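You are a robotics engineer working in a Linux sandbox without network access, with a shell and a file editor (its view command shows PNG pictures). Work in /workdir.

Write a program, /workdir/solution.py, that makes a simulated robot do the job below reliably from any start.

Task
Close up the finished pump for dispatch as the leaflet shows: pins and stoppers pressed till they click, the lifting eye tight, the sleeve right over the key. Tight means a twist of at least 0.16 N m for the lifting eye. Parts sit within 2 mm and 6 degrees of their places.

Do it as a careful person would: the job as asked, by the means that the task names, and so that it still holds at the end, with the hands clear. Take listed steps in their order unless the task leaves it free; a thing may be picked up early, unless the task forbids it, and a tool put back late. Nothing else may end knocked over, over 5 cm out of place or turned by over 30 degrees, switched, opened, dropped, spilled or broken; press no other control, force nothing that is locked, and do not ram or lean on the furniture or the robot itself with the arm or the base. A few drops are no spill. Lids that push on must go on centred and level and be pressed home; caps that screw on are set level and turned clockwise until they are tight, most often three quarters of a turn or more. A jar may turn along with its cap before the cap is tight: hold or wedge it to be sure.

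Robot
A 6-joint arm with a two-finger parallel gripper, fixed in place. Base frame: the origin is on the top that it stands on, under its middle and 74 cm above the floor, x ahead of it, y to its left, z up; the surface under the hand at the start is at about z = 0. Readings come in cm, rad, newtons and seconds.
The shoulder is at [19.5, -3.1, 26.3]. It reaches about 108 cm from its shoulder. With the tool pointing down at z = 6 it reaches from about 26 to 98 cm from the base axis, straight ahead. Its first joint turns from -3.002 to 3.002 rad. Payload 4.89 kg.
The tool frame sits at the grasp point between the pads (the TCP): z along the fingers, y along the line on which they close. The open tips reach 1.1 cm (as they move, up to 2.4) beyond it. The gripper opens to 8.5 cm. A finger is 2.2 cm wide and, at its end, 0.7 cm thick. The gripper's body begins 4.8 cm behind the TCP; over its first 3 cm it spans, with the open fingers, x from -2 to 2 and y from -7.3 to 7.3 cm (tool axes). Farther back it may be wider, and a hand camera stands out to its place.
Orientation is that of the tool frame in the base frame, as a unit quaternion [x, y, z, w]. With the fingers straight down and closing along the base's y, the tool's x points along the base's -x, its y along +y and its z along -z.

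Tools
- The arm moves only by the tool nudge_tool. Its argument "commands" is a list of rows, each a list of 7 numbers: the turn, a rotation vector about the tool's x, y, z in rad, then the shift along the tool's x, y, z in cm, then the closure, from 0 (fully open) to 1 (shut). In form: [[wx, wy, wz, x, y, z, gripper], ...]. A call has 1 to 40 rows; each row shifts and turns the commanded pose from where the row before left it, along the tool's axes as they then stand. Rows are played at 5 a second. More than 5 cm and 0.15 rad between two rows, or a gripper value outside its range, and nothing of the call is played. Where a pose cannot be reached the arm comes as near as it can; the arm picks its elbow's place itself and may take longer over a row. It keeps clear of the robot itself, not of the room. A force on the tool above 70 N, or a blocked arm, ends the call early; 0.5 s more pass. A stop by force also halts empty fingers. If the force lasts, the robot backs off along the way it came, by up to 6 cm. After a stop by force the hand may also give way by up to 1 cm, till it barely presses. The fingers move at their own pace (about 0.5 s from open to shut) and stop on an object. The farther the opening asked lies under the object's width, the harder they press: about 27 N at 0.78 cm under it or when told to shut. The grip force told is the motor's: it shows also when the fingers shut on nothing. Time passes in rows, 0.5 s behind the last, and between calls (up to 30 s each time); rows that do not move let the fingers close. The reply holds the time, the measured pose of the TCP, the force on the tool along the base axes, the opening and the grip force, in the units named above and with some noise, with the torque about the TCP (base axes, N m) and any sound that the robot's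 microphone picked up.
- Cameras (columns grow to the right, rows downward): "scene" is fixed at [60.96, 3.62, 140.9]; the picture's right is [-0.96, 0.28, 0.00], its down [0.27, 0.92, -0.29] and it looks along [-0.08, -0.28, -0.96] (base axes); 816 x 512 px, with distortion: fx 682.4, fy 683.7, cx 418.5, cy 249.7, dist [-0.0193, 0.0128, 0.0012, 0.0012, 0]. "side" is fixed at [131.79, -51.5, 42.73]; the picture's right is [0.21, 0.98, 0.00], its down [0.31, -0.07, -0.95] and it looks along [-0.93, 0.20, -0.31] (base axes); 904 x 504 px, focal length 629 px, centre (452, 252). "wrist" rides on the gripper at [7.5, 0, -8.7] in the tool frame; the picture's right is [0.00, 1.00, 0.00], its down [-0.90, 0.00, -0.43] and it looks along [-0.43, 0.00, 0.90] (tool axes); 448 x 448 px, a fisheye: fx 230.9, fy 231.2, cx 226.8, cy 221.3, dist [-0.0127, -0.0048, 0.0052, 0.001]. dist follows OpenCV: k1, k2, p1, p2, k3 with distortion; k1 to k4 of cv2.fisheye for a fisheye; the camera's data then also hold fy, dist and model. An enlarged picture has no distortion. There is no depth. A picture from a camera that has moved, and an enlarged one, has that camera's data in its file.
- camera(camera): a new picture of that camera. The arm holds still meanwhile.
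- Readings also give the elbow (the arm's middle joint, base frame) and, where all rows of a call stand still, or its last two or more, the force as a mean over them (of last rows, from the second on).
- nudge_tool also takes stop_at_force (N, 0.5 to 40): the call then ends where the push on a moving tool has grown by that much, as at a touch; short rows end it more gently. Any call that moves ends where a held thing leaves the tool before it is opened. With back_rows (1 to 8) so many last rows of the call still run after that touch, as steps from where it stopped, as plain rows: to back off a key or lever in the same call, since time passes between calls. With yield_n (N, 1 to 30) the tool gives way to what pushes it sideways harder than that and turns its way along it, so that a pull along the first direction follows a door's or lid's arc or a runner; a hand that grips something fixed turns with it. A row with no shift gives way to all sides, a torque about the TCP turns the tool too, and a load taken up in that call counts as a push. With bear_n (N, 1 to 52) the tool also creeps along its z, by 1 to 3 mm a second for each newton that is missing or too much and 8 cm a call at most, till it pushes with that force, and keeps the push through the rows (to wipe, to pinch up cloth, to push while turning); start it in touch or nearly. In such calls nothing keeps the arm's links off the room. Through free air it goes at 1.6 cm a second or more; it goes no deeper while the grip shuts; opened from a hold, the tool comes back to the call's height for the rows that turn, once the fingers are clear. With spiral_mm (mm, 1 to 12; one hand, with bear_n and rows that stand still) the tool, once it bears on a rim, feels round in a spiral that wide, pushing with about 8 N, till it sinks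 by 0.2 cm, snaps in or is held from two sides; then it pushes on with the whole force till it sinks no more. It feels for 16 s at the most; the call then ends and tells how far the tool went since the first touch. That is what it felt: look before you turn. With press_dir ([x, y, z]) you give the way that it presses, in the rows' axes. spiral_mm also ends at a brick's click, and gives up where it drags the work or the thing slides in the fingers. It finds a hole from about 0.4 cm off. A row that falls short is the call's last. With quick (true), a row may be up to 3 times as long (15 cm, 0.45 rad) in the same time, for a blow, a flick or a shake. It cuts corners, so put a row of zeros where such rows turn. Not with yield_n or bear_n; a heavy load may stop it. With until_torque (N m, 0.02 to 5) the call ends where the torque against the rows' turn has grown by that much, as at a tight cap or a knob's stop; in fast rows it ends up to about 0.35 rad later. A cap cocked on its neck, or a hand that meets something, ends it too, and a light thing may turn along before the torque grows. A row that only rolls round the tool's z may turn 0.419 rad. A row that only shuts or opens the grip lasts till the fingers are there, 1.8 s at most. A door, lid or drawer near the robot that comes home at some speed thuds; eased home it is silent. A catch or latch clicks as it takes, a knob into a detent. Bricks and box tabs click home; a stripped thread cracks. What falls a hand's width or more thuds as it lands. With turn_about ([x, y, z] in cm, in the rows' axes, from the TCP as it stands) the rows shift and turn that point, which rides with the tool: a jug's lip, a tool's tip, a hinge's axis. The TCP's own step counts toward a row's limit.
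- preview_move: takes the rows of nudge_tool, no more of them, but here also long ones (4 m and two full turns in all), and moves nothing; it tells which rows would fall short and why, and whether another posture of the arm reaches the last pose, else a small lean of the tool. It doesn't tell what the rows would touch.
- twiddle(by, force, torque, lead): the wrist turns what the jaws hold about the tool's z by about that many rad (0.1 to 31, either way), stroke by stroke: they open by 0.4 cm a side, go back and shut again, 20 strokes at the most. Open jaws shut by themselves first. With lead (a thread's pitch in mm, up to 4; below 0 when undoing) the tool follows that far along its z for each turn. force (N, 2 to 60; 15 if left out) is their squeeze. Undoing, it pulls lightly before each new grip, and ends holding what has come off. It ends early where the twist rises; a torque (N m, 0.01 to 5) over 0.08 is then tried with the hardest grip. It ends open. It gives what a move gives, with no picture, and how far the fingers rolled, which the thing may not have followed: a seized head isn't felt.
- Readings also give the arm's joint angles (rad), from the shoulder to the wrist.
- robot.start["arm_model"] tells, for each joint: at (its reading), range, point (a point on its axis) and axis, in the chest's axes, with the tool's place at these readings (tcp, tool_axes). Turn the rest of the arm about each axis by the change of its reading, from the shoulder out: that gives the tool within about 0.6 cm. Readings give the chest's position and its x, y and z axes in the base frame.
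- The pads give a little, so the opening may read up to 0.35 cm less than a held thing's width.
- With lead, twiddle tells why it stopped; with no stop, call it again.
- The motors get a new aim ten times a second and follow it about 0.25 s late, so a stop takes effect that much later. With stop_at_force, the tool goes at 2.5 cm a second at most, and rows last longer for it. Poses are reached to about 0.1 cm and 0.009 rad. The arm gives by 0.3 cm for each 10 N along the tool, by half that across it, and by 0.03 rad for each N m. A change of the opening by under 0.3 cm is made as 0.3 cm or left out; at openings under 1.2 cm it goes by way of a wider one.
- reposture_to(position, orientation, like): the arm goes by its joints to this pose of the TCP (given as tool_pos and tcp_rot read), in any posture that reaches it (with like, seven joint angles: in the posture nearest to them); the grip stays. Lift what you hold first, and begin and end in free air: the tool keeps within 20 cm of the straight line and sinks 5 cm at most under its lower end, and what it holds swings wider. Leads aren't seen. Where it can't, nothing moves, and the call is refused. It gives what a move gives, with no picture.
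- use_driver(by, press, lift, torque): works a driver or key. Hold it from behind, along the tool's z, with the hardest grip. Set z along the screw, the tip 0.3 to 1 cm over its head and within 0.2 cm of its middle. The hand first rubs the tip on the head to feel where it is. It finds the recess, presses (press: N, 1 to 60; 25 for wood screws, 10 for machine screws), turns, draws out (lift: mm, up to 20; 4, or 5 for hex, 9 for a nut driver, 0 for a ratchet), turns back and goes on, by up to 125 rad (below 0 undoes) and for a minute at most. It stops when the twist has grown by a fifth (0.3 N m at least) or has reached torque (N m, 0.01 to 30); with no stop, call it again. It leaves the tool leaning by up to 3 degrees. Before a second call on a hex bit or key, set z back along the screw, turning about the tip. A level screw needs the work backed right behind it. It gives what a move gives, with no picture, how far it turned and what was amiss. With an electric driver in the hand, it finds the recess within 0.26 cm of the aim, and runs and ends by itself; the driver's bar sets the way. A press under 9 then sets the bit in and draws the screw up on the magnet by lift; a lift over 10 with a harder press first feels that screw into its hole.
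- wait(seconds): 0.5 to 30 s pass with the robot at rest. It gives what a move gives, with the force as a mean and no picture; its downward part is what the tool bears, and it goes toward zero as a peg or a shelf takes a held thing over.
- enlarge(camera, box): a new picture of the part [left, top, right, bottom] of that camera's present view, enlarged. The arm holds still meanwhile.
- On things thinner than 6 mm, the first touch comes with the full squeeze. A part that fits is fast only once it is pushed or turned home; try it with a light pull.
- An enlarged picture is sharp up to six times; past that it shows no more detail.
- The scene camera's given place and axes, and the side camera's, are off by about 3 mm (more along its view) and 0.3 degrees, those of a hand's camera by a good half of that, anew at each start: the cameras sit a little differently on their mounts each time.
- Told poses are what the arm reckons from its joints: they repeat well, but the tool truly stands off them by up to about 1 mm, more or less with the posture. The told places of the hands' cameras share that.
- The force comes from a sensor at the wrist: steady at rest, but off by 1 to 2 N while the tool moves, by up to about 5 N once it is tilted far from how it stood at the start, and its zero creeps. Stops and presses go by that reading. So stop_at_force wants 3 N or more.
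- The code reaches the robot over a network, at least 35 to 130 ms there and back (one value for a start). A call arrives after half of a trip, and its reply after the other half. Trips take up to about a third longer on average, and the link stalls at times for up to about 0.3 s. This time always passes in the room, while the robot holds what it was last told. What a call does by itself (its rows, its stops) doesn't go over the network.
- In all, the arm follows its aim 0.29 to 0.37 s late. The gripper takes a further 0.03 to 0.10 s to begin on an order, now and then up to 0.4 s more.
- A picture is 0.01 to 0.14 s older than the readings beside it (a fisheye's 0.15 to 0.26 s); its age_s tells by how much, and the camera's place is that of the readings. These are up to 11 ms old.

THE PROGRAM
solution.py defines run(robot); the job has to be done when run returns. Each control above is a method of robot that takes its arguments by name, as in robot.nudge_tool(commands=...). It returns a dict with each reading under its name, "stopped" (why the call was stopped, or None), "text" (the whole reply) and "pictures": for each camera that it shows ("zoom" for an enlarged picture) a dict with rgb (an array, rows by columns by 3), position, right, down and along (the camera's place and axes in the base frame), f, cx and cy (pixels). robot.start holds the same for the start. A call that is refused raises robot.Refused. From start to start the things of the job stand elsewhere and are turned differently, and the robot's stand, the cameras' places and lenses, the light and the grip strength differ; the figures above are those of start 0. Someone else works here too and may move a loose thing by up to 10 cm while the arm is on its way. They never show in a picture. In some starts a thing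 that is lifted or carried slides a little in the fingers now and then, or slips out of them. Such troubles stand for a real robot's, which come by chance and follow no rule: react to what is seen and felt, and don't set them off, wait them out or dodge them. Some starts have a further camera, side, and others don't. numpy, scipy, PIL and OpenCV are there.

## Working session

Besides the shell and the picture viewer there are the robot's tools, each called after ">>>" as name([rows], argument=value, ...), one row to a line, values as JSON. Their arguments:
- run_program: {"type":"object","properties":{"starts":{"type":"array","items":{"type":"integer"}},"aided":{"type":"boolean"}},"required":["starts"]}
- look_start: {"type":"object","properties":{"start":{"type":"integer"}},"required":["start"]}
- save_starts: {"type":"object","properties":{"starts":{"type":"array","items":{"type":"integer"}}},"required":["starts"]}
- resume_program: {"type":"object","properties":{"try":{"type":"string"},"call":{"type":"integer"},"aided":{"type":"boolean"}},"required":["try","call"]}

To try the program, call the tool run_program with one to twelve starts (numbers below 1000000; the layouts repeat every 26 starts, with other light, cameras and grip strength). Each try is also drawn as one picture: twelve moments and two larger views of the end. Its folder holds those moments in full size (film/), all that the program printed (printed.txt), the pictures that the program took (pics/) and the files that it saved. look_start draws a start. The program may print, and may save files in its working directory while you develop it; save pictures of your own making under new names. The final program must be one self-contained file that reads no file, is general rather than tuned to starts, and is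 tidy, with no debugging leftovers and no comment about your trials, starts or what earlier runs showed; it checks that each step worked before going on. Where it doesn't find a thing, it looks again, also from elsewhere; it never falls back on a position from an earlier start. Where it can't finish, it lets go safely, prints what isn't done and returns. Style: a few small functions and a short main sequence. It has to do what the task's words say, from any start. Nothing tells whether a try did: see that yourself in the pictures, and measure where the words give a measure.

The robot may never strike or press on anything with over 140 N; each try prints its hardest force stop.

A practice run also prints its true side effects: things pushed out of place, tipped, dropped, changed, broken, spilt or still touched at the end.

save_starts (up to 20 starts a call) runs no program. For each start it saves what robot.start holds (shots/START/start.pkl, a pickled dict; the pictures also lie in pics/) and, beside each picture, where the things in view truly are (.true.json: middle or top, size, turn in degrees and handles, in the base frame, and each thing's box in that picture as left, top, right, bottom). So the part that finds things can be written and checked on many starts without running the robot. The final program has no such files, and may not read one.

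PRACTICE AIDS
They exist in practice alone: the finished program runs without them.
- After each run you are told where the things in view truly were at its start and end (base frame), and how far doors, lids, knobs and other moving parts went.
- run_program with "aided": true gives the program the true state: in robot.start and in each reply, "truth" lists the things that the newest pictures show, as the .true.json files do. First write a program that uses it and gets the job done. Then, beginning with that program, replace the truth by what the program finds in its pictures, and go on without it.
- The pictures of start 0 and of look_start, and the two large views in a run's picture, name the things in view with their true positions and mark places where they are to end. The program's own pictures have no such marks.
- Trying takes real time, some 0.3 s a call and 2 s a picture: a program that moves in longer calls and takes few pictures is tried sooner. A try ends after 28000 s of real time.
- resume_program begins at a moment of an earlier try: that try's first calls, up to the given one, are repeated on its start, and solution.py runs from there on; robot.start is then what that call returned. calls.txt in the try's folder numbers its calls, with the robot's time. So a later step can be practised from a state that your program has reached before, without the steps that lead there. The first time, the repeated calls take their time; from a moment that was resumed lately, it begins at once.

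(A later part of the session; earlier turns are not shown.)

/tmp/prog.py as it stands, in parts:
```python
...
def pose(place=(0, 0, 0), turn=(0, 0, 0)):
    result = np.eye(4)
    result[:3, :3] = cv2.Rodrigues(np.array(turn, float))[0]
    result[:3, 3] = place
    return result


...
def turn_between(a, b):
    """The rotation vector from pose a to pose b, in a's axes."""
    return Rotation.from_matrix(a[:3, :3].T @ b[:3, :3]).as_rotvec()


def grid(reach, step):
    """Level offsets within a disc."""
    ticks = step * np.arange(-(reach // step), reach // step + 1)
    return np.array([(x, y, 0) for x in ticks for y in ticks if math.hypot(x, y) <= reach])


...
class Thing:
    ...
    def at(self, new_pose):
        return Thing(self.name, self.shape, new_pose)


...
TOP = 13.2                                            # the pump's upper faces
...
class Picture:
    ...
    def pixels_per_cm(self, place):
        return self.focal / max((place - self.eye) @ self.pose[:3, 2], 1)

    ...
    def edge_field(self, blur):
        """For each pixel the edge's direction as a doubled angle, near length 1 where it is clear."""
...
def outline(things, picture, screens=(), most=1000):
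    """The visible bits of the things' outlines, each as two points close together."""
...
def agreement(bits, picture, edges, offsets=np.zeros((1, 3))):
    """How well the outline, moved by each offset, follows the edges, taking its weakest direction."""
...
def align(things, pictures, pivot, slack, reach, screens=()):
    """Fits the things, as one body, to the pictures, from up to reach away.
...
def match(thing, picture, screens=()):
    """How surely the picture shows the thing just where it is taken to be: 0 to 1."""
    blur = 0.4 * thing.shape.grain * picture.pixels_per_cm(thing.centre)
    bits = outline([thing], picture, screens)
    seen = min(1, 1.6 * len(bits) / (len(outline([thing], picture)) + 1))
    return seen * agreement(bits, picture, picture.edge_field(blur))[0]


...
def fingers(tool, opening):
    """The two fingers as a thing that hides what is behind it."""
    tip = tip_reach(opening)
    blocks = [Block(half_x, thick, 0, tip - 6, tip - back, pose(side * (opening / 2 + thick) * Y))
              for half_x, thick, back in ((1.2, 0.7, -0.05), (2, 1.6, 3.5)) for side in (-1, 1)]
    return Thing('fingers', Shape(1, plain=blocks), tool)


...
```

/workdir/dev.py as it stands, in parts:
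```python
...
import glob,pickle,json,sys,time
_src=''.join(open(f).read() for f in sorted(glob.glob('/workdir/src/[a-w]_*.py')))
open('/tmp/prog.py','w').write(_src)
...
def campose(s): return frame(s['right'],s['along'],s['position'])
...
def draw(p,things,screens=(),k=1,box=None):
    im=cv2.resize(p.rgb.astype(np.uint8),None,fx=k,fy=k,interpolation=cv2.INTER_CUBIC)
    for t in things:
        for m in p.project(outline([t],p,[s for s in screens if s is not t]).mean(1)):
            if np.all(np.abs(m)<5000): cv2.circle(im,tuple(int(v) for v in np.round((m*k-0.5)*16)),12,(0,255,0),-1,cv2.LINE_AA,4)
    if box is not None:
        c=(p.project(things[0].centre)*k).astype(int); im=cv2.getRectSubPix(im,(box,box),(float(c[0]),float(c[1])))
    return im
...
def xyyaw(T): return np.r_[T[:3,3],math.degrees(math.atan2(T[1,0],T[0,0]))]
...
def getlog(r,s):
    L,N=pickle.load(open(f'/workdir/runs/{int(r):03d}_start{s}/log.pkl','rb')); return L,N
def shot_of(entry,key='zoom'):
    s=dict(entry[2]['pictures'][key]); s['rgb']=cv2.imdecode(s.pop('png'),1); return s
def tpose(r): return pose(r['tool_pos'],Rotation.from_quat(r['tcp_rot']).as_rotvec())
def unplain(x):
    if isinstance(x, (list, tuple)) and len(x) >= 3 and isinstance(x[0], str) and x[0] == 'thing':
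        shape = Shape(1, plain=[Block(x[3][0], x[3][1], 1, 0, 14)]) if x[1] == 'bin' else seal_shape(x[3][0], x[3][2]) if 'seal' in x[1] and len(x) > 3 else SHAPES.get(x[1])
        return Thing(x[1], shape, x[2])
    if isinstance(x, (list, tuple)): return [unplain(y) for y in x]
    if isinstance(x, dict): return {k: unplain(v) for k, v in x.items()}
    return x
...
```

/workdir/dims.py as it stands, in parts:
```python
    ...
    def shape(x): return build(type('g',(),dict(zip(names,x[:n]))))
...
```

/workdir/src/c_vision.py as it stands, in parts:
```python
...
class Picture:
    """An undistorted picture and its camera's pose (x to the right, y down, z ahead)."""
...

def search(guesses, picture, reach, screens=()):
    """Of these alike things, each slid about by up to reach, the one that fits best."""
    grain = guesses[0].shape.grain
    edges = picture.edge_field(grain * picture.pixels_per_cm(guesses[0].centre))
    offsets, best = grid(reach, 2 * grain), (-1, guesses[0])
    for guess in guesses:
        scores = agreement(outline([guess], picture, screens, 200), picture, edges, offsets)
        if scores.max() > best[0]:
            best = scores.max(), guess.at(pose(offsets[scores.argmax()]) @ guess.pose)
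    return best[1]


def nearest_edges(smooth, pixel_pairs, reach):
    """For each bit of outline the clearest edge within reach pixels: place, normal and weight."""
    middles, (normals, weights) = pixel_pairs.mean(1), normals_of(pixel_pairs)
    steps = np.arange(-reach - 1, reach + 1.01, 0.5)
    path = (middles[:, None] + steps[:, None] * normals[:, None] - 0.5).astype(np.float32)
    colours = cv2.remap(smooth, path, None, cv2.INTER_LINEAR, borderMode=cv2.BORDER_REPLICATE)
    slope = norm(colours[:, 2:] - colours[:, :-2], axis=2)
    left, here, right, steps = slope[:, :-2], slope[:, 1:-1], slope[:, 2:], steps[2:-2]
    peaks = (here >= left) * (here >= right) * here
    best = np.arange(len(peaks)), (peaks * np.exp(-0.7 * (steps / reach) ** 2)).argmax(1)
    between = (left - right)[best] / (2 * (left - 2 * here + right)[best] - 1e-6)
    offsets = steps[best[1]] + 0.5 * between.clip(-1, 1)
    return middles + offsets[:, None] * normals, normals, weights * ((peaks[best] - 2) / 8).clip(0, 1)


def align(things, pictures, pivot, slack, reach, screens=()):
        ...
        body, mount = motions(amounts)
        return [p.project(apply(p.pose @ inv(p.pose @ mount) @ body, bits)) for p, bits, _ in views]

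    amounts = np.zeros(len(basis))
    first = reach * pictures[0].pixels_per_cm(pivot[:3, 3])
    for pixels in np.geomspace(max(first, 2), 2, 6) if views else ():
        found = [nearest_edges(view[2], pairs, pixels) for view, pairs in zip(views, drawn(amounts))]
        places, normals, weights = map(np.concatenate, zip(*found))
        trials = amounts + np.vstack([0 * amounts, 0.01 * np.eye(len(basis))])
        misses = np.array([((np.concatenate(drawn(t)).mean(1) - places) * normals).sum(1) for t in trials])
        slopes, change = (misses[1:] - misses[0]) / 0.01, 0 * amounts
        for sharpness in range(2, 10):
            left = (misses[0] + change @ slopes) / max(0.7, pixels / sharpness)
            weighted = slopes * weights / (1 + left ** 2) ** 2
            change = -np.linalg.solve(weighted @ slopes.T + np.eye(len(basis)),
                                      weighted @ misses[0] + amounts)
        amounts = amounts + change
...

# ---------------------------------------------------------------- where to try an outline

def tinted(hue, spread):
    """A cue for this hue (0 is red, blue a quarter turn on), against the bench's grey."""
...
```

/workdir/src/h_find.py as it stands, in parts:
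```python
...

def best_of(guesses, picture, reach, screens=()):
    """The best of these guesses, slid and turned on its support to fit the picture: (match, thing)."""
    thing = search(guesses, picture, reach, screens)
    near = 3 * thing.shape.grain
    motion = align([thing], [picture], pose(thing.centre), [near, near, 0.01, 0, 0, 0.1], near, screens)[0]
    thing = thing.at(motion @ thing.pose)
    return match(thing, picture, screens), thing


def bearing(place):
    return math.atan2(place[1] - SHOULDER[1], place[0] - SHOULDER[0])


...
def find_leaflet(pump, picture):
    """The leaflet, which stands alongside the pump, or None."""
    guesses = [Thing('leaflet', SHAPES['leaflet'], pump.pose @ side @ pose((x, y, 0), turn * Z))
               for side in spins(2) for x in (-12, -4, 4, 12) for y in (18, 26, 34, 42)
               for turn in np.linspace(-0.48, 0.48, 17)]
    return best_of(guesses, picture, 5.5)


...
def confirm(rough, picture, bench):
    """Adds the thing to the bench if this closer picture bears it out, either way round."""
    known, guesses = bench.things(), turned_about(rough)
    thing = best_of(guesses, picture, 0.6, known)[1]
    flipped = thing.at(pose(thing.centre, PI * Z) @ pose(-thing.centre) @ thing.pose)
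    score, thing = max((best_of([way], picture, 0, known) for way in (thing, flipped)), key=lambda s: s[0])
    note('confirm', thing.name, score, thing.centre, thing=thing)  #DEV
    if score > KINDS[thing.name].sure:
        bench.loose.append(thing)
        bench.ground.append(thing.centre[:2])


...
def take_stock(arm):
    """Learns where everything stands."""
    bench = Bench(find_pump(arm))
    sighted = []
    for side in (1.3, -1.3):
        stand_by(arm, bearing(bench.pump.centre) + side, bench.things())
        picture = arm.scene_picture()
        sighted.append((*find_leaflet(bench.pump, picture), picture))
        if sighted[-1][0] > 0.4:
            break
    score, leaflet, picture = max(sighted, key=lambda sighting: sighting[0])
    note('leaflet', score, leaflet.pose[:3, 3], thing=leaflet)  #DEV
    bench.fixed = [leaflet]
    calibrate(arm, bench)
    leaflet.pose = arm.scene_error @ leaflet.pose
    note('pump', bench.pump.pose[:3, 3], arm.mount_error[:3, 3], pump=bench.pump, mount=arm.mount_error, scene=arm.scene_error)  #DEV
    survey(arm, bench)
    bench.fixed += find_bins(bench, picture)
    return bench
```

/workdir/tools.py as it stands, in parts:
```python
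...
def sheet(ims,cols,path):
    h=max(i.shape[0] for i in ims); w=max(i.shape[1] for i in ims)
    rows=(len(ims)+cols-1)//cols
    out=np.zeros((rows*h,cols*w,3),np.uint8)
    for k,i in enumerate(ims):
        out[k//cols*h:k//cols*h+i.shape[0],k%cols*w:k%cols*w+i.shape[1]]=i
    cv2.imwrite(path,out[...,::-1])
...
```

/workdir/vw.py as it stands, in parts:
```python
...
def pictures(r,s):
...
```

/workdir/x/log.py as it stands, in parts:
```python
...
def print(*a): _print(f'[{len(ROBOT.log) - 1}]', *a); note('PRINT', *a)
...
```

```bash
cd /workdir; cat > /tmp/a.py <<'E'
import sys; sys.path.insert(0,'/workdir')
from vw import *
ims=[]
for i,a,k,p in pictures(20,7):
    if i in (149,172,194,216,229):
        t=k['thing']; ax=t.pose[:3,2]; res=[]
        for d in np.arange(-0.5,0.51,0.1):
            g=t.at(pose(d*ax)@t.pose)
            e=p.edge_field(g.shape.grain*p.pixels_per_cm(g.centre)); s0=agreement(outline([g],p,(),200),p,e)[0]
            m=align([g],[p],pose(g.centre),[.24,.24,.01,0,0,.1],0.12)[0]; h=g.at(m@g.pose)
            res.append((d,s0,match(g,p),(h.centre-t.centre)@ax,match(h,p),h))
        print(i,t.centre); print(np.array([r[:5] for r in res]).T.round(2))
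        ims.append(draw(p,[max(res,key=lambda r:r[4])[5]]))
sheet(ims,5,'v/a.png')
E
export OPENBLAS_NUM_THREADS=1; python /tmp/a.py
```

```text
149 [ 68.714 -21.295   0.7  ]
[[-0.5  -0.4  -0.3  -0.2  -0.1  -0.    0.1   0.2   0.3   0.4   0.5 ]
 [ 0.05  0.28  0.41  0.41  0.5   0.57  0.48  0.41  0.33  0.25  0.17]
 [ 0.05 -0.11  0.6   0.66  0.39  0.36  0.41  0.24  0.24  0.23  0.11]
 [-0.5  -0.24 -0.24 -0.24 -0.24  0.    0.    0.14  0.25  0.42  0.45]
 [ 0.06  0.71  0.71  0.71  0.71  0.36  0.36  0.34  0.22  0.22  0.17]]
172 [79.869 -9.974  0.701]
[[-0.5  -0.4  -0.3  -0.2  -0.1  -0.    0.1   0.2   0.3   0.4   0.5 ]
 [-0.48 -0.46 -0.37 -0.19  0.29  0.61  0.69  0.45  0.07 -0.19 -0.26]
 [-0.43 -0.43 -0.36 -0.27  0.14  0.58  0.51  0.28 -0.15 -0.24 -0.28]
 [-0.45 -0.33 -0.25 -0.12 -0.   -0.    0.12  0.17  0.17  0.45  0.53]
 [-0.43 -0.4  -0.31  0.08  0.58  0.58  0.47  0.37  0.37 -0.25 -0.27]]
194 [77.486 -0.775  0.7  ]
[[-0.5  -0.4  -0.3  -0.2  -0.1  -0.    0.1   0.2   0.3   0.4   0.5 ]
 [-0.1  -0.17 -0.08  0.15  0.32  0.46  0.54  0.5   0.37  0.27  0.2 ]
 [-0.08 -0.14 -0.14 -0.14  0.29  0.57  0.47  0.36  0.31  0.16  0.1 ]
 [-0.55 -0.51 -0.28 -0.29 -0.   -0.   -0.    0.24  0.24  0.4   0.49]
 [-0.05 -0.08 -0.16 -0.14  0.57  0.57  0.57  0.34  0.35  0.17  0.1 ]]
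216 [ 63.596 -14.127   0.701]
[[-0.5  -0.4  -0.3  -0.2  -0.1  -0.    0.1   0.2   0.3   0.4   0.5 ]
 [-0.57 -0.53 -0.47 -0.29  0.25  0.59  0.52  0.12 -0.19 -0.26 -0.26]
 [-0.5  -0.43 -0.43 -0.3  -0.04  0.67  0.24  0.01 -0.23 -0.23 -0.25]
 [-0.47 -0.41 -0.21 -0.14 -0.   -0.    0.13  0.14  0.32  0.39  0.53]
 [-0.49 -0.43 -0.33 -0.16  0.67  0.67  0.16  0.14 -0.23 -0.24 -0.24]]
229 [78.958 -6.512  0.7  ]
[[-0.5  -0.4  -0.3  -0.2  -0.1  -0.    0.1   0.2   0.3   0.4   0.5 ]
 [-0.12 -0.12  0.01  0.2   0.37  0.49  0.54  0.51  0.39  0.32  0.27]
 [-0.06 -0.14  0.02 -0.1   0.31  0.68  0.45  0.35  0.3   0.22  0.16]
 [-0.47 -0.26 -0.26 -0.26 -0.   -0.    0.    0.24  0.24  0.24  0.47]
 [-0.07  0.02  0.02  0.02  0.68  0.68  0.68  0.33  0.33  0.33  0.18]]
```

View /workdir/v/a.png

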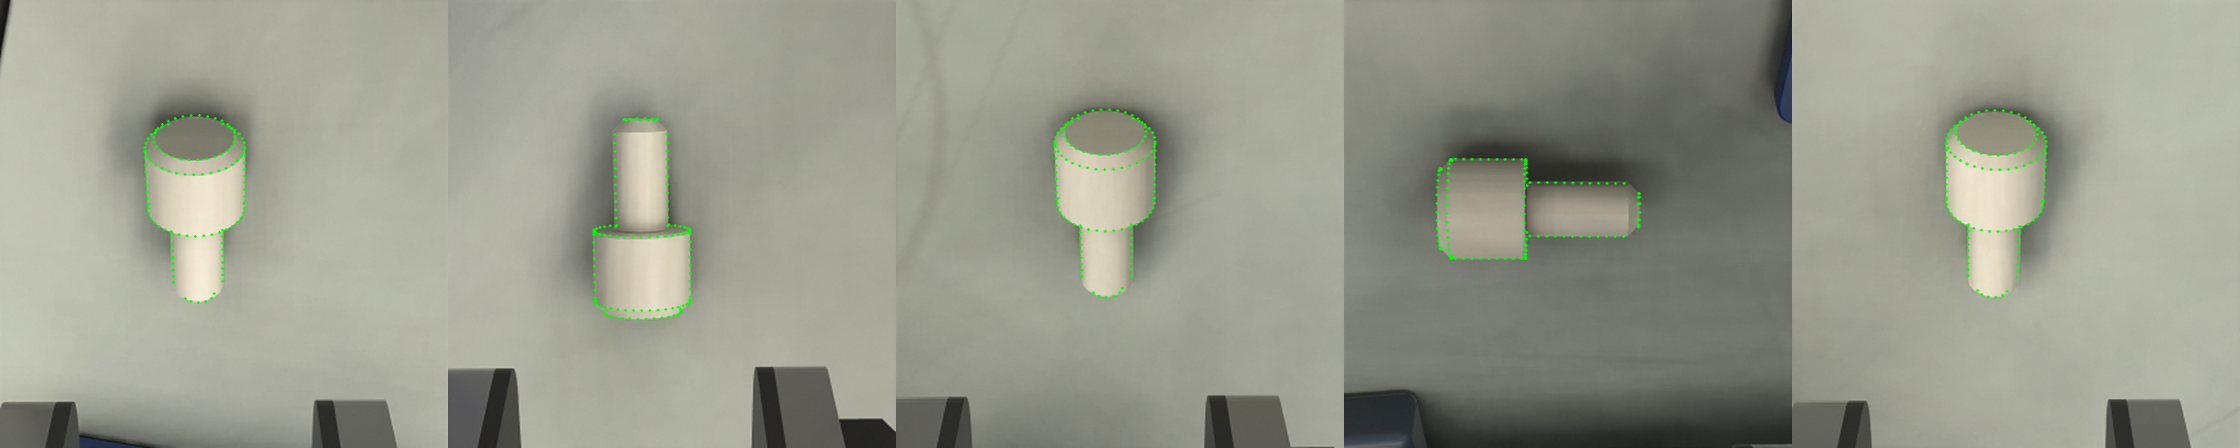

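```bash
cd /workdir; cp -r src /tmp/src_before; cat > ed.py <<'E'
def sub(f,a,b,n=1):
    f='/workdir/src/'+f if '/' not in f else f
    s=open(f).read(); assert s.count(a)>=1,(f,a); open(f,'w').write(s.replace(a,b) if n==0 else s.replace(a,b,n))
def between(f,a,b,new):
    f='/workdir/src/'+f if '/' not in f else f
    s=open(f).read(); i=s.index(a); j=s.index(b,i+1) if b else len(s); open(f,'w').write(s[:i]+new+s[j:])
E
python - <<'E'
from ed import *
between('c_vision.py','def search(','def nearest_edges','''def search(guesses, picture, offsets, blur, screens=()):
    """Of these alike things, each moved by any of the offsets, the one that fits best."""
    edges, best = picture.edge_field(blur * picture.pixels_per_cm(guesses[0].centre)), (-1, guesses[0])
    for guess in guesses:
        scores = agreement(outline([guess], picture, screens, 200), picture, edges, offsets)
        if scores.max() > best[0]:
            best = scores.max(), guess.at(pose(offsets[scores.argmax()]) @ guess.pose)
    return best[1]


''')
sub('c_vision.py','''        trials = amounts + np''','''        weights *= min(1, 12 * len(views) / (weights.sum() + 1e-9))        # their errors go together
        trials = amounts + np''')
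sub('c_vision.py','''

# ---------------------------------------------------------------- where to try an outline''','''

def refined(thing, picture, pivot, slack, reach, screens=()):
    """The thing, aligned with the picture: (match, thing)."""
    thing = thing.at(align([thing], [picture], pivot, slack, reach, screens)[0] @ thing.pose)
    return match(thing, picture, screens), thing


def surest(sightings):
    return max(sightings, key=lambda sighting: sighting[0])


def best_of(guesses, picture, reach, screens=()):
    """The best of these guesses, slid and turned on its support to fit the picture: (match, thing)."""
    fits, grain = [], guesses[0].shape.grain
    for blur in (grain, 0.4 * grain):
        thing = search(guesses, picture, grid(reach, 2 * blur), blur, screens)
        slack = [3 * grain, 3 * grain, 0.01, 0, 0, 0.15]
        fits.append(refined(thing, picture, pose(thing.centre), slack, 3 * blur, screens))
        guesses, reach = [fits[0][1]], 4 * grain
        if fits[0][0] < 0.15:
            break
    return surest(fits)


# ---------------------------------------------------------------- where to try an outline''')
between('h_find.py','def best_of(','def bearing(','')
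sub('h_find.py',"max((best_of([way], picture, 0, known) for way in (thing, flipped)), key=lambda s: s[0])","surest(best_of([way], picture, 0, known) for way in (thing, flipped))")
sub('h_find.py',"max(sighted, key=lambda sighting: sighting[0])","surest(sighted)")
sub('h_find.py','"""The leaflet, which stands alongside the pump, or None."""','"""The leaflet, which stands alongside the pump: (match, thing)."""')
E
cat > /tmp/a.py <<'E'
import sys; sys.path.insert(0,'/workdir')
from dev import *
for r,s in ((17,7),(12,0),(12,1),(12,11),(12,15),(12,22),(12,24),(12,4)):
    L,N=getlog(r,s); N=unplain(N); i,a,k=[n for n in N if 'mount' in n[2]][0]
    P=[]
    for j in range(i+1):
        if L[j][0]=='enlarge' and L[j][1]['camera']=='wrist':
            sh=shot_of(L[j]); P.append(Picture(sh,campose(sh),[fingers(tpose(L[j-1][2]),L[j-1][2]['gripper_width'])]))
    pump=k['pump']; pump=pump.at(pose((.3,-.2,0))@pump.pose)
    score,pump=best_of([pump],P[0],2.5)
    slack = [0.5, 0.5, 0.05, 0.001, 0.001, 0.02, 0.2, 0.2, 0.2, 0.005, 0.005, 0.005]
    m,M=align([pump],P,pump.pose@pose(TOP*Z),slack,0.7)
    print(s,len(P),xyyaw(k['pump'].pose),xyyaw(m@pump.pose),k['mount'][:3,3],M[:3,3],1000*turn_between(pose(),k['mount']),1000*turn_between(pose(),M))
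E
python /tmp/a.py
```

```text
7 6 [54.997 -4.517 -0.003 -0.079] [55.006 -4.514 -0.013  0.055] [ 0.395  0.336 -0.211] [ 0.28   0.251 -0.195] [ 4.428 -5.874  4.435] [ 0.975 -0.302  1.297]Traceback (most recent call last):
  File "/tmp/a.py", line 4, in <module>
    L,N=getlog(r,s); N=unplain(N); i,a,k=[n for n in N if 'mount' in n[2]][0]
                                         ~~~~~~~~~~~~~~~~~~~~~~~~~~~~~~~~~^^^
IndexError: list index out of range
```

```bash
cd /workdir && ls && wc -l src/* x/* && cat build.sh
```

```text
__pycache__
build.sh
cal12.pkl
cal6.pkl
cl.py
dev.py
dims.py
ed.py
ef.py
fix.pkl
lay.pkl
lay.py
leaf12.pkl
lg.py
mk.py
old
pics
q.py
runs
sh.py
shots
solution.py
sq.py
src
start0
t1.py
t2.py
t3.py
t4.py
t5.py
t6.py
t7.py
t8.py
t9.py
tools.py
v
vw.py
x
zs.py
  167 src/a_geometry.py
   92 src/b_models.py
  219 src/c_vision.py
  178 src/d_body.py
   94 src/e_arm.py
  112 src/f_parts.py
  128 src/g_plan.py
  191 src/h_find.py
  209 src/i_skills.py
   23 x/e1.py
   17 x/e2.py
   18 x/e3.py
   20 x/e4.py
    8 x/e5.py
   61 x/log.py
    4 x/res.py
 1541 total
#!/bin/bash
# build.sh [extra files]: concatenates the modules (and development extras) into solution.py
cd /workdir; cat src/[a-w]_*.py "$@" > solution.py; python -m py_compile solution.py && wc -l solution.py
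```

```bash
cd /workdir && cat src/a_geometry.py src/b_models.py
```

```text
"""Closes up the pump as its leaflet shows: seals, covers, pins, stoppers, eye, key and sleeve.

Things are found by fitting their outlines to pictures.  Grasps and paths are chosen against a
model of the bench and of the arm, and each part is set in by feel and then looked at.
Lengths are in cm, angles in rad and forces in N.  A pose is a 4 x 4 matrix.
"""
import itertools
import math
from dataclasses import dataclass, field

import cv2
import numpy as np
from numpy.linalg import inv, norm
from scipy.sparse.csgraph import shortest_path
from scipy.spatial.transform import Rotation

X, Y, Z = np.eye(3)
PI = math.pi


class Setback(Exception):
    """A step did not work; the message tells how."""


# ---------------------------------------------------------------- geometry

def pose(place=(0, 0, 0), turn=(0, 0, 0)):
    result = np.eye(4)
    result[:3, :3] = cv2.Rodrigues(np.array(turn, float))[0]
    result[:3, 3] = place
    return result


def frame(x, z, place):
    """The pose at place with these x and z axes."""
    return np.vstack([np.column_stack([x, np.cross(z, x), z, place]), [0, 0, 0, 1]])


def spins(count):
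    """So many poses, evenly turned about z."""
    return np.array([pose(turn=2 * PI * i / count * Z) for i in range(count)])


def apply(poses, points):
    return points @ poses[..., :3, :3].swapaxes(-1, -2) + poses[..., None, :3, 3]


def unit(vectors):
    return vectors / (norm(vectors, axis=-1, keepdims=True) + 1e-12)


def turn_between(a, b):
    """The rotation vector from pose a to pose b, in a's axes."""
    return Rotation.from_matrix(a[:3, :3].T @ b[:3, :3]).as_rotvec()


def grid(reach, step):
    """Level offsets within a disc."""
    ticks = step * np.arange(-(reach // step), reach // step + 1)
    return np.array([(x, y, 0) for x in ticks for y in ticks if math.hypot(x, y) <= reach])


def loop(half_x, half_y, corner, z):
    """A closed line round a rectangle with rounded corners."""
    angles = np.arange(4)[:, None] * PI / 2 + np.linspace(0, PI / 2, 13)
    x = np.array([[1], [-1], [-1], [1]]) * (half_x - corner) + corner * np.cos(angles)
    y = np.array([[1], [1], [-1], [-1]]) * (half_y - corner) + corner * np.sin(angles)
    points = np.column_stack([x.ravel(), y.ravel(), np.full(x.size, z)])
    return np.vstack([points, points[:1]])


def circle(radius, z, x=0.0, y=0.0):
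    return loop(radius, radius, radius, z) + (x, y, 0)


@dataclass
class Block:
    """A rectangle with rounded corners, drawn out along the z of its frame."""
    half_x: float
    half_y: float
    corner: float
    bottom: float
    top: float
    at: np.ndarray = field(default_factory=pose)
    bore: float = 0.0
    bevel: float = 0.0

    def distance(self, points):
        local = apply(inv(self.at), points)
        x = abs(local[:, 0]) - self.half_x + self.corner
        y = abs(local[:, 1]) - self.half_y + self.corner
        across = np.hypot(x.clip(0), y.clip(0)) + np.maximum(x, y).clip(None, 0) - self.corner
        if self.bore:
            across = np.maximum(across, self.bore - np.hypot(local[:, 0], local[:, 1]))
        along = np.maximum(self.bottom - local[:, 2], local[:, 2] - self.top)
        return np.hypot(across.clip(0), along.clip(0)) + np.maximum(across, along).clip(None, 0)

    def lines(self):
        """The block's rims, and its upright edges as tubes: (points, tube radius) for each."""
        a, b, r, cut = self.half_x, self.half_y, self.corner, self.bevel
        rims = [loop(a, b, r, self.bottom + cut), loop(a, b, r, self.top - cut)]
        if cut:
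            rims += [loop(a - cut, b - cut, max(r - cut, 0), z) for z in (self.bottom, self.top)]
        if self.bore:
            rims += [circle(self.bore, z) for z in (self.bottom + cut, self.top - cut)]
        corners = sorted({(i * (a - r), j * (b - r)) for i in (-1, 1) for j in (-1, 1)})
        tubes = [np.array([(x, y, self.bottom + cut), (x, y, self.top - cut)]) for x, y in corners]
        return [(apply(self.at, p), 0) for p in rims] + [(apply(self.at, p), r) for p in tubes]


def rod(radius, bottom, top, **more):
    return Block(radius, radius, radius, bottom, top, **more)


class Shape:
    """Solid blocks and the lines that show in a picture; grain is the size of a telling detail."""

    def __init__(self, grain, drawn=(), plain=(), lines=(), tubes=()):
        self.grain, self.blocks = grain, [*drawn, *plain]
        corners = np.vstack([points for block in self.blocks for points, _ in block.lines()])
        self.centre = (corners.min(0) + corners.max(0)) / 2
        self.radius = norm(corners - self.centre, axis=1).max()
        self.corners = corners
        self.skin = corners[np.unique(corners // (self.radius / 3), axis=0, return_index=True)[1]]
        strokes = [line for block in drawn for line in block.lines()]
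        strokes += [(np.array(line, float), 0) for line in lines] + list(tubes)
        self.marks = np.vstack([np.empty((0, 7)), *(self.marks_along(*s) for s in strokes)])

    def marks_along(self, points, radius):
        """Evenly spaced rows of place, direction and signed tube radius along a line."""
        run = np.r_[0, np.cumsum(norm(np.diff(points, axis=0), axis=1))]
        count = max(1, round(run[-1] / min(0.35, 1.5 * self.grain)))
        stops = (np.arange(count) + 0.5) * run[-1] / count
        before, after = (np.column_stack([np.interp(stops + step, run, c) for c in points.T])
                         for step in (-0.04, 0.04))
        marks = np.hstack([(before + after) / 2, unit(after - before)])
        return np.vstack([np.c_[marks, np.full(count, r)] for r in sorted({radius, -radius})])


@dataclass(eq=False)
class Thing:
    """A shape at a pose."""
    name: str
    shape: Shape
    pose: np.ndarray

    @property
    def centre(self):
        return apply(self.pose, self.shape.centre[None])[0]

    def at(self, new_pose):
        return Thing(self.name, self.shape, new_pose)


def distances(things, points, limit):
    """How far each point is from the nearest thing, up to limit; negative inside."""
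    flat = points.reshape(-1, 3)
    result = np.full(len(flat), float(limit))
    low, high = flat.min(0, initial=np.inf), flat.max(0, initial=-np.inf)
    for thing in things:
        centre, reach = thing.centre, thing.shape.radius + limit
        if norm(centre - centre.clip(low, high)) < reach:
            near = np.flatnonzero(((flat - centre) ** 2).sum(1) < reach ** 2)
            local = (flat[near] - thing.pose[:3, 3]) @ thing.pose[:3, :3]
            for block in thing.shape.blocks:
                result[near] = np.minimum(result[near], block.distance(local))
    return result.reshape(points.shape[:-1])


# ---------------------------------------------------------------- the things of the job
# A part's frame lies in the face on which it is seated, with z pointing out of its seat.

TOP = 13.2                                            # the pump's upper faces
KEYWAY, SMALL_PORT, BOSS, LARGE_PORT, VENTS = -13.25, -4.85, 0.75, 7.15, 13.55    # along its x
LARGE_HOLES = [(x, y) for x in (-1.8, 1.8) for y in (-3.5, 3.5)]
SMALL_HOLES = [(0, -2.9), (0, 2.9)]
PIN_HOLES = ([(LARGE_PORT + x, y) for x, y in LARGE_HOLES]
             + [(SMALL_PORT + x, y) for x, y in SMALL_HOLES])
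STOPPER_HOLES = [(VENTS, -2.1), (VENTS, 2.1)]
RACK_HOLES = [(x, y) for x in (-5.7, -1.9, 1.9) for y in (-2, 2)]
AXLE = pose(6.2 * Z, PI / 2 * Y)                      # z runs along the shaft
EYE_RING = pose(2.2 * Z, PI / 2 * Y)
BOARD = pose(-9.65 * Y, math.radians(62) * X)         # the leaflet's leaning face


def pump_shape():
    large, small, boss, vents = (pose(x * X) for x in (LARGE_PORT, SMALL_PORT, BOSS, VENTS))
    discs = [(2, -10.92), (3.98, -9.85), (5.78, -9.37), (5.78, -8.35)]
    return Shape(
        0.35,
        drawn=[rod(1.5, -15.82, -10.9, at=AXLE, bevel=0.1)],
        plain=[rod(1.95, -10.9, -9.9, at=AXLE), rod(3.9, -9.9, -9.3, at=AXLE),
               rod(5.75, -9.35, -8.3, at=AXLE), rod(5.3, -8.3, 15.8, at=AXLE),
               Block(2.95, 4.74, 0.8, 7, TOP, large, bore=2.5), rod(1.52, 9, TOP, at=boss),
               Block(2.35, 4.04, 0.8, 7, TOP, small, bore=1.8),
               Block(1.35, 3.55, 0.8, 9, TOP - 0.1, vents),
               *(Block(1.5, 5.9, 0, 0, 2, pose(x * X)) for x in (-6.5, 11))],
        lines=[apply(large, loop(2.95, 4.74, 0.8, TOP)), apply(small, loop(2.35, 4.04, 0.8, TOP)),
               apply(vents, loop(1.35, 3.55, 0.8, TOP - 0.1)), loop(2.05, 0.55, 0, 7.6) + KEYWAY * X,
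               circle(2.5, TOP, LARGE_PORT), circle(1.78, TOP - 0.5, LARGE_PORT),
               circle(1.8, TOP, SMALL_PORT), circle(1.08, TOP - 0.5, SMALL_PORT),
               circle(1.52, TOP, BOSS), circle(0.49, TOP, BOSS),
               *(circle(0.44, TOP, *hole) for hole in PIN_HOLES),
               *(circle(0.68, TOP - 0.1, *hole) for hole in STOPPER_HOLES),
               *(apply(AXLE, circle(*disc)) for disc in discs)])


def leaflet_shape():
    rows = [[(-20, v, 0), (20, v, 0)] for v in (1, 14.2, 27.3)]
    columns = [[(u, 1, 0), (u, 27.3, 0)] for u in range(-20, 21, 8)]
    return Shape(0.45, plain=[Block(21, 15, 0, -1, 0, BOARD @ pose(15 * Y)),
                              Block(21, 3, 0, 0, 18, pose(7 * Y))],
                 lines=[apply(BOARD, np.array(line)) for line in rows + columns])


def seal_shape(radius, squashed=1.0):
    return Shape(0.1, [rod(radius, 0.05, 0.42, bore=radius - 0.55, at=np.diag([1, squashed, 1, 1]))])


def cover_shape(half_x, half_y, spigot, holes):
    return Shape(0.15, [Block(half_x, half_y, 0.8, 0, 0.5, bevel=0.07), rod(1, 0.35, 2.1, bevel=0.15)],
                 [rod(spigot, -0.8, 0)], [circle(0.43, 0.43, *hole) for hole in holes])


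def plug_shape(head, high, shank, long):
    """A head on a shank, each given by its radius and length, and bevelled at its free end."""
    return Shape(0.08, [rod(head, 0, high - 0.15)],
                 [rod(head - 0.13, 0, high), rod(shank, 0.15 - long, 0), rod(shank - 0.13, -long, 0)],
                 [circle(head - 0.13, high), circle(shank - 0.13, -long)],
                 [(np.outer([0.15 - long, 0], Z), shank)])


def sleeve_shape():
    corners = 2.706 * spins(16)[1::2, :3, 0]
    rims = [np.vstack([corners, corners[:1]]) + z * Z for z in (0.1, 6.2)]
    return Shape(0.15, plain=[Block(2.5, 1.035, 0, 0, 6.3, at) for at in spins(8)[:4]],
                 lines=[*rims, *([c + 0.1 * Z, c + 6.2 * Z] for c in corners), circle(2.2, 0)])


SHAPES = {
    'pump': pump_shape(),
    'leaflet': leaflet_shape(),
    'rest': Shape(0.2, [Block(8.5, 3, 0.2, 0, 0.35), Block(0.75, 2.7, 0, 0, 1.35, pose(-5.2 * X)),
                        Block(0.7, 2, 0, 0, 1.35, pose(1.2 * X)),
                        Block(1.4, 0.45, 0, 0, 1.35, pose(6.2 * X))]),
    'rack': Shape(0.2, [Block(7.7, 3.8, 0.2, 0, 2.1)],
                  lines=[circle(0.44, 2.1, *hole) for hole in [*RACK_HOLES, (5.7, 0)]]),
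    'large seal': seal_shape(2.4),
    'small seal': seal_shape(1.7),
    'large cover': cover_shape(2.8, 4.6, 1.7, LARGE_HOLES),
    'small cover': cover_shape(2.2, 3.9, 1.0, SMALL_HOLES),
    'pin': plug_shape(0.7, 1.2, 0.375, 1.6),
    'stopper': plug_shape(0.98, 1.4, 0.64, 0.8),
    'eye': Shape(0.1, [rod(0.5, -1.3, 0), rod(1.2, 0, 0.3)],
                 [rod(1.8, -0.3, 0.3, at=EYE_RING, bore=1.15)],
                 tubes=[(apply(EYE_RING, circle(1.46, 0)), 0.44)]),
    'key': Shape(0.1, [Block(2, 0.5, 0.05, 0, 0.9)]),
    'sleeve': sleeve_shape(),
}
```

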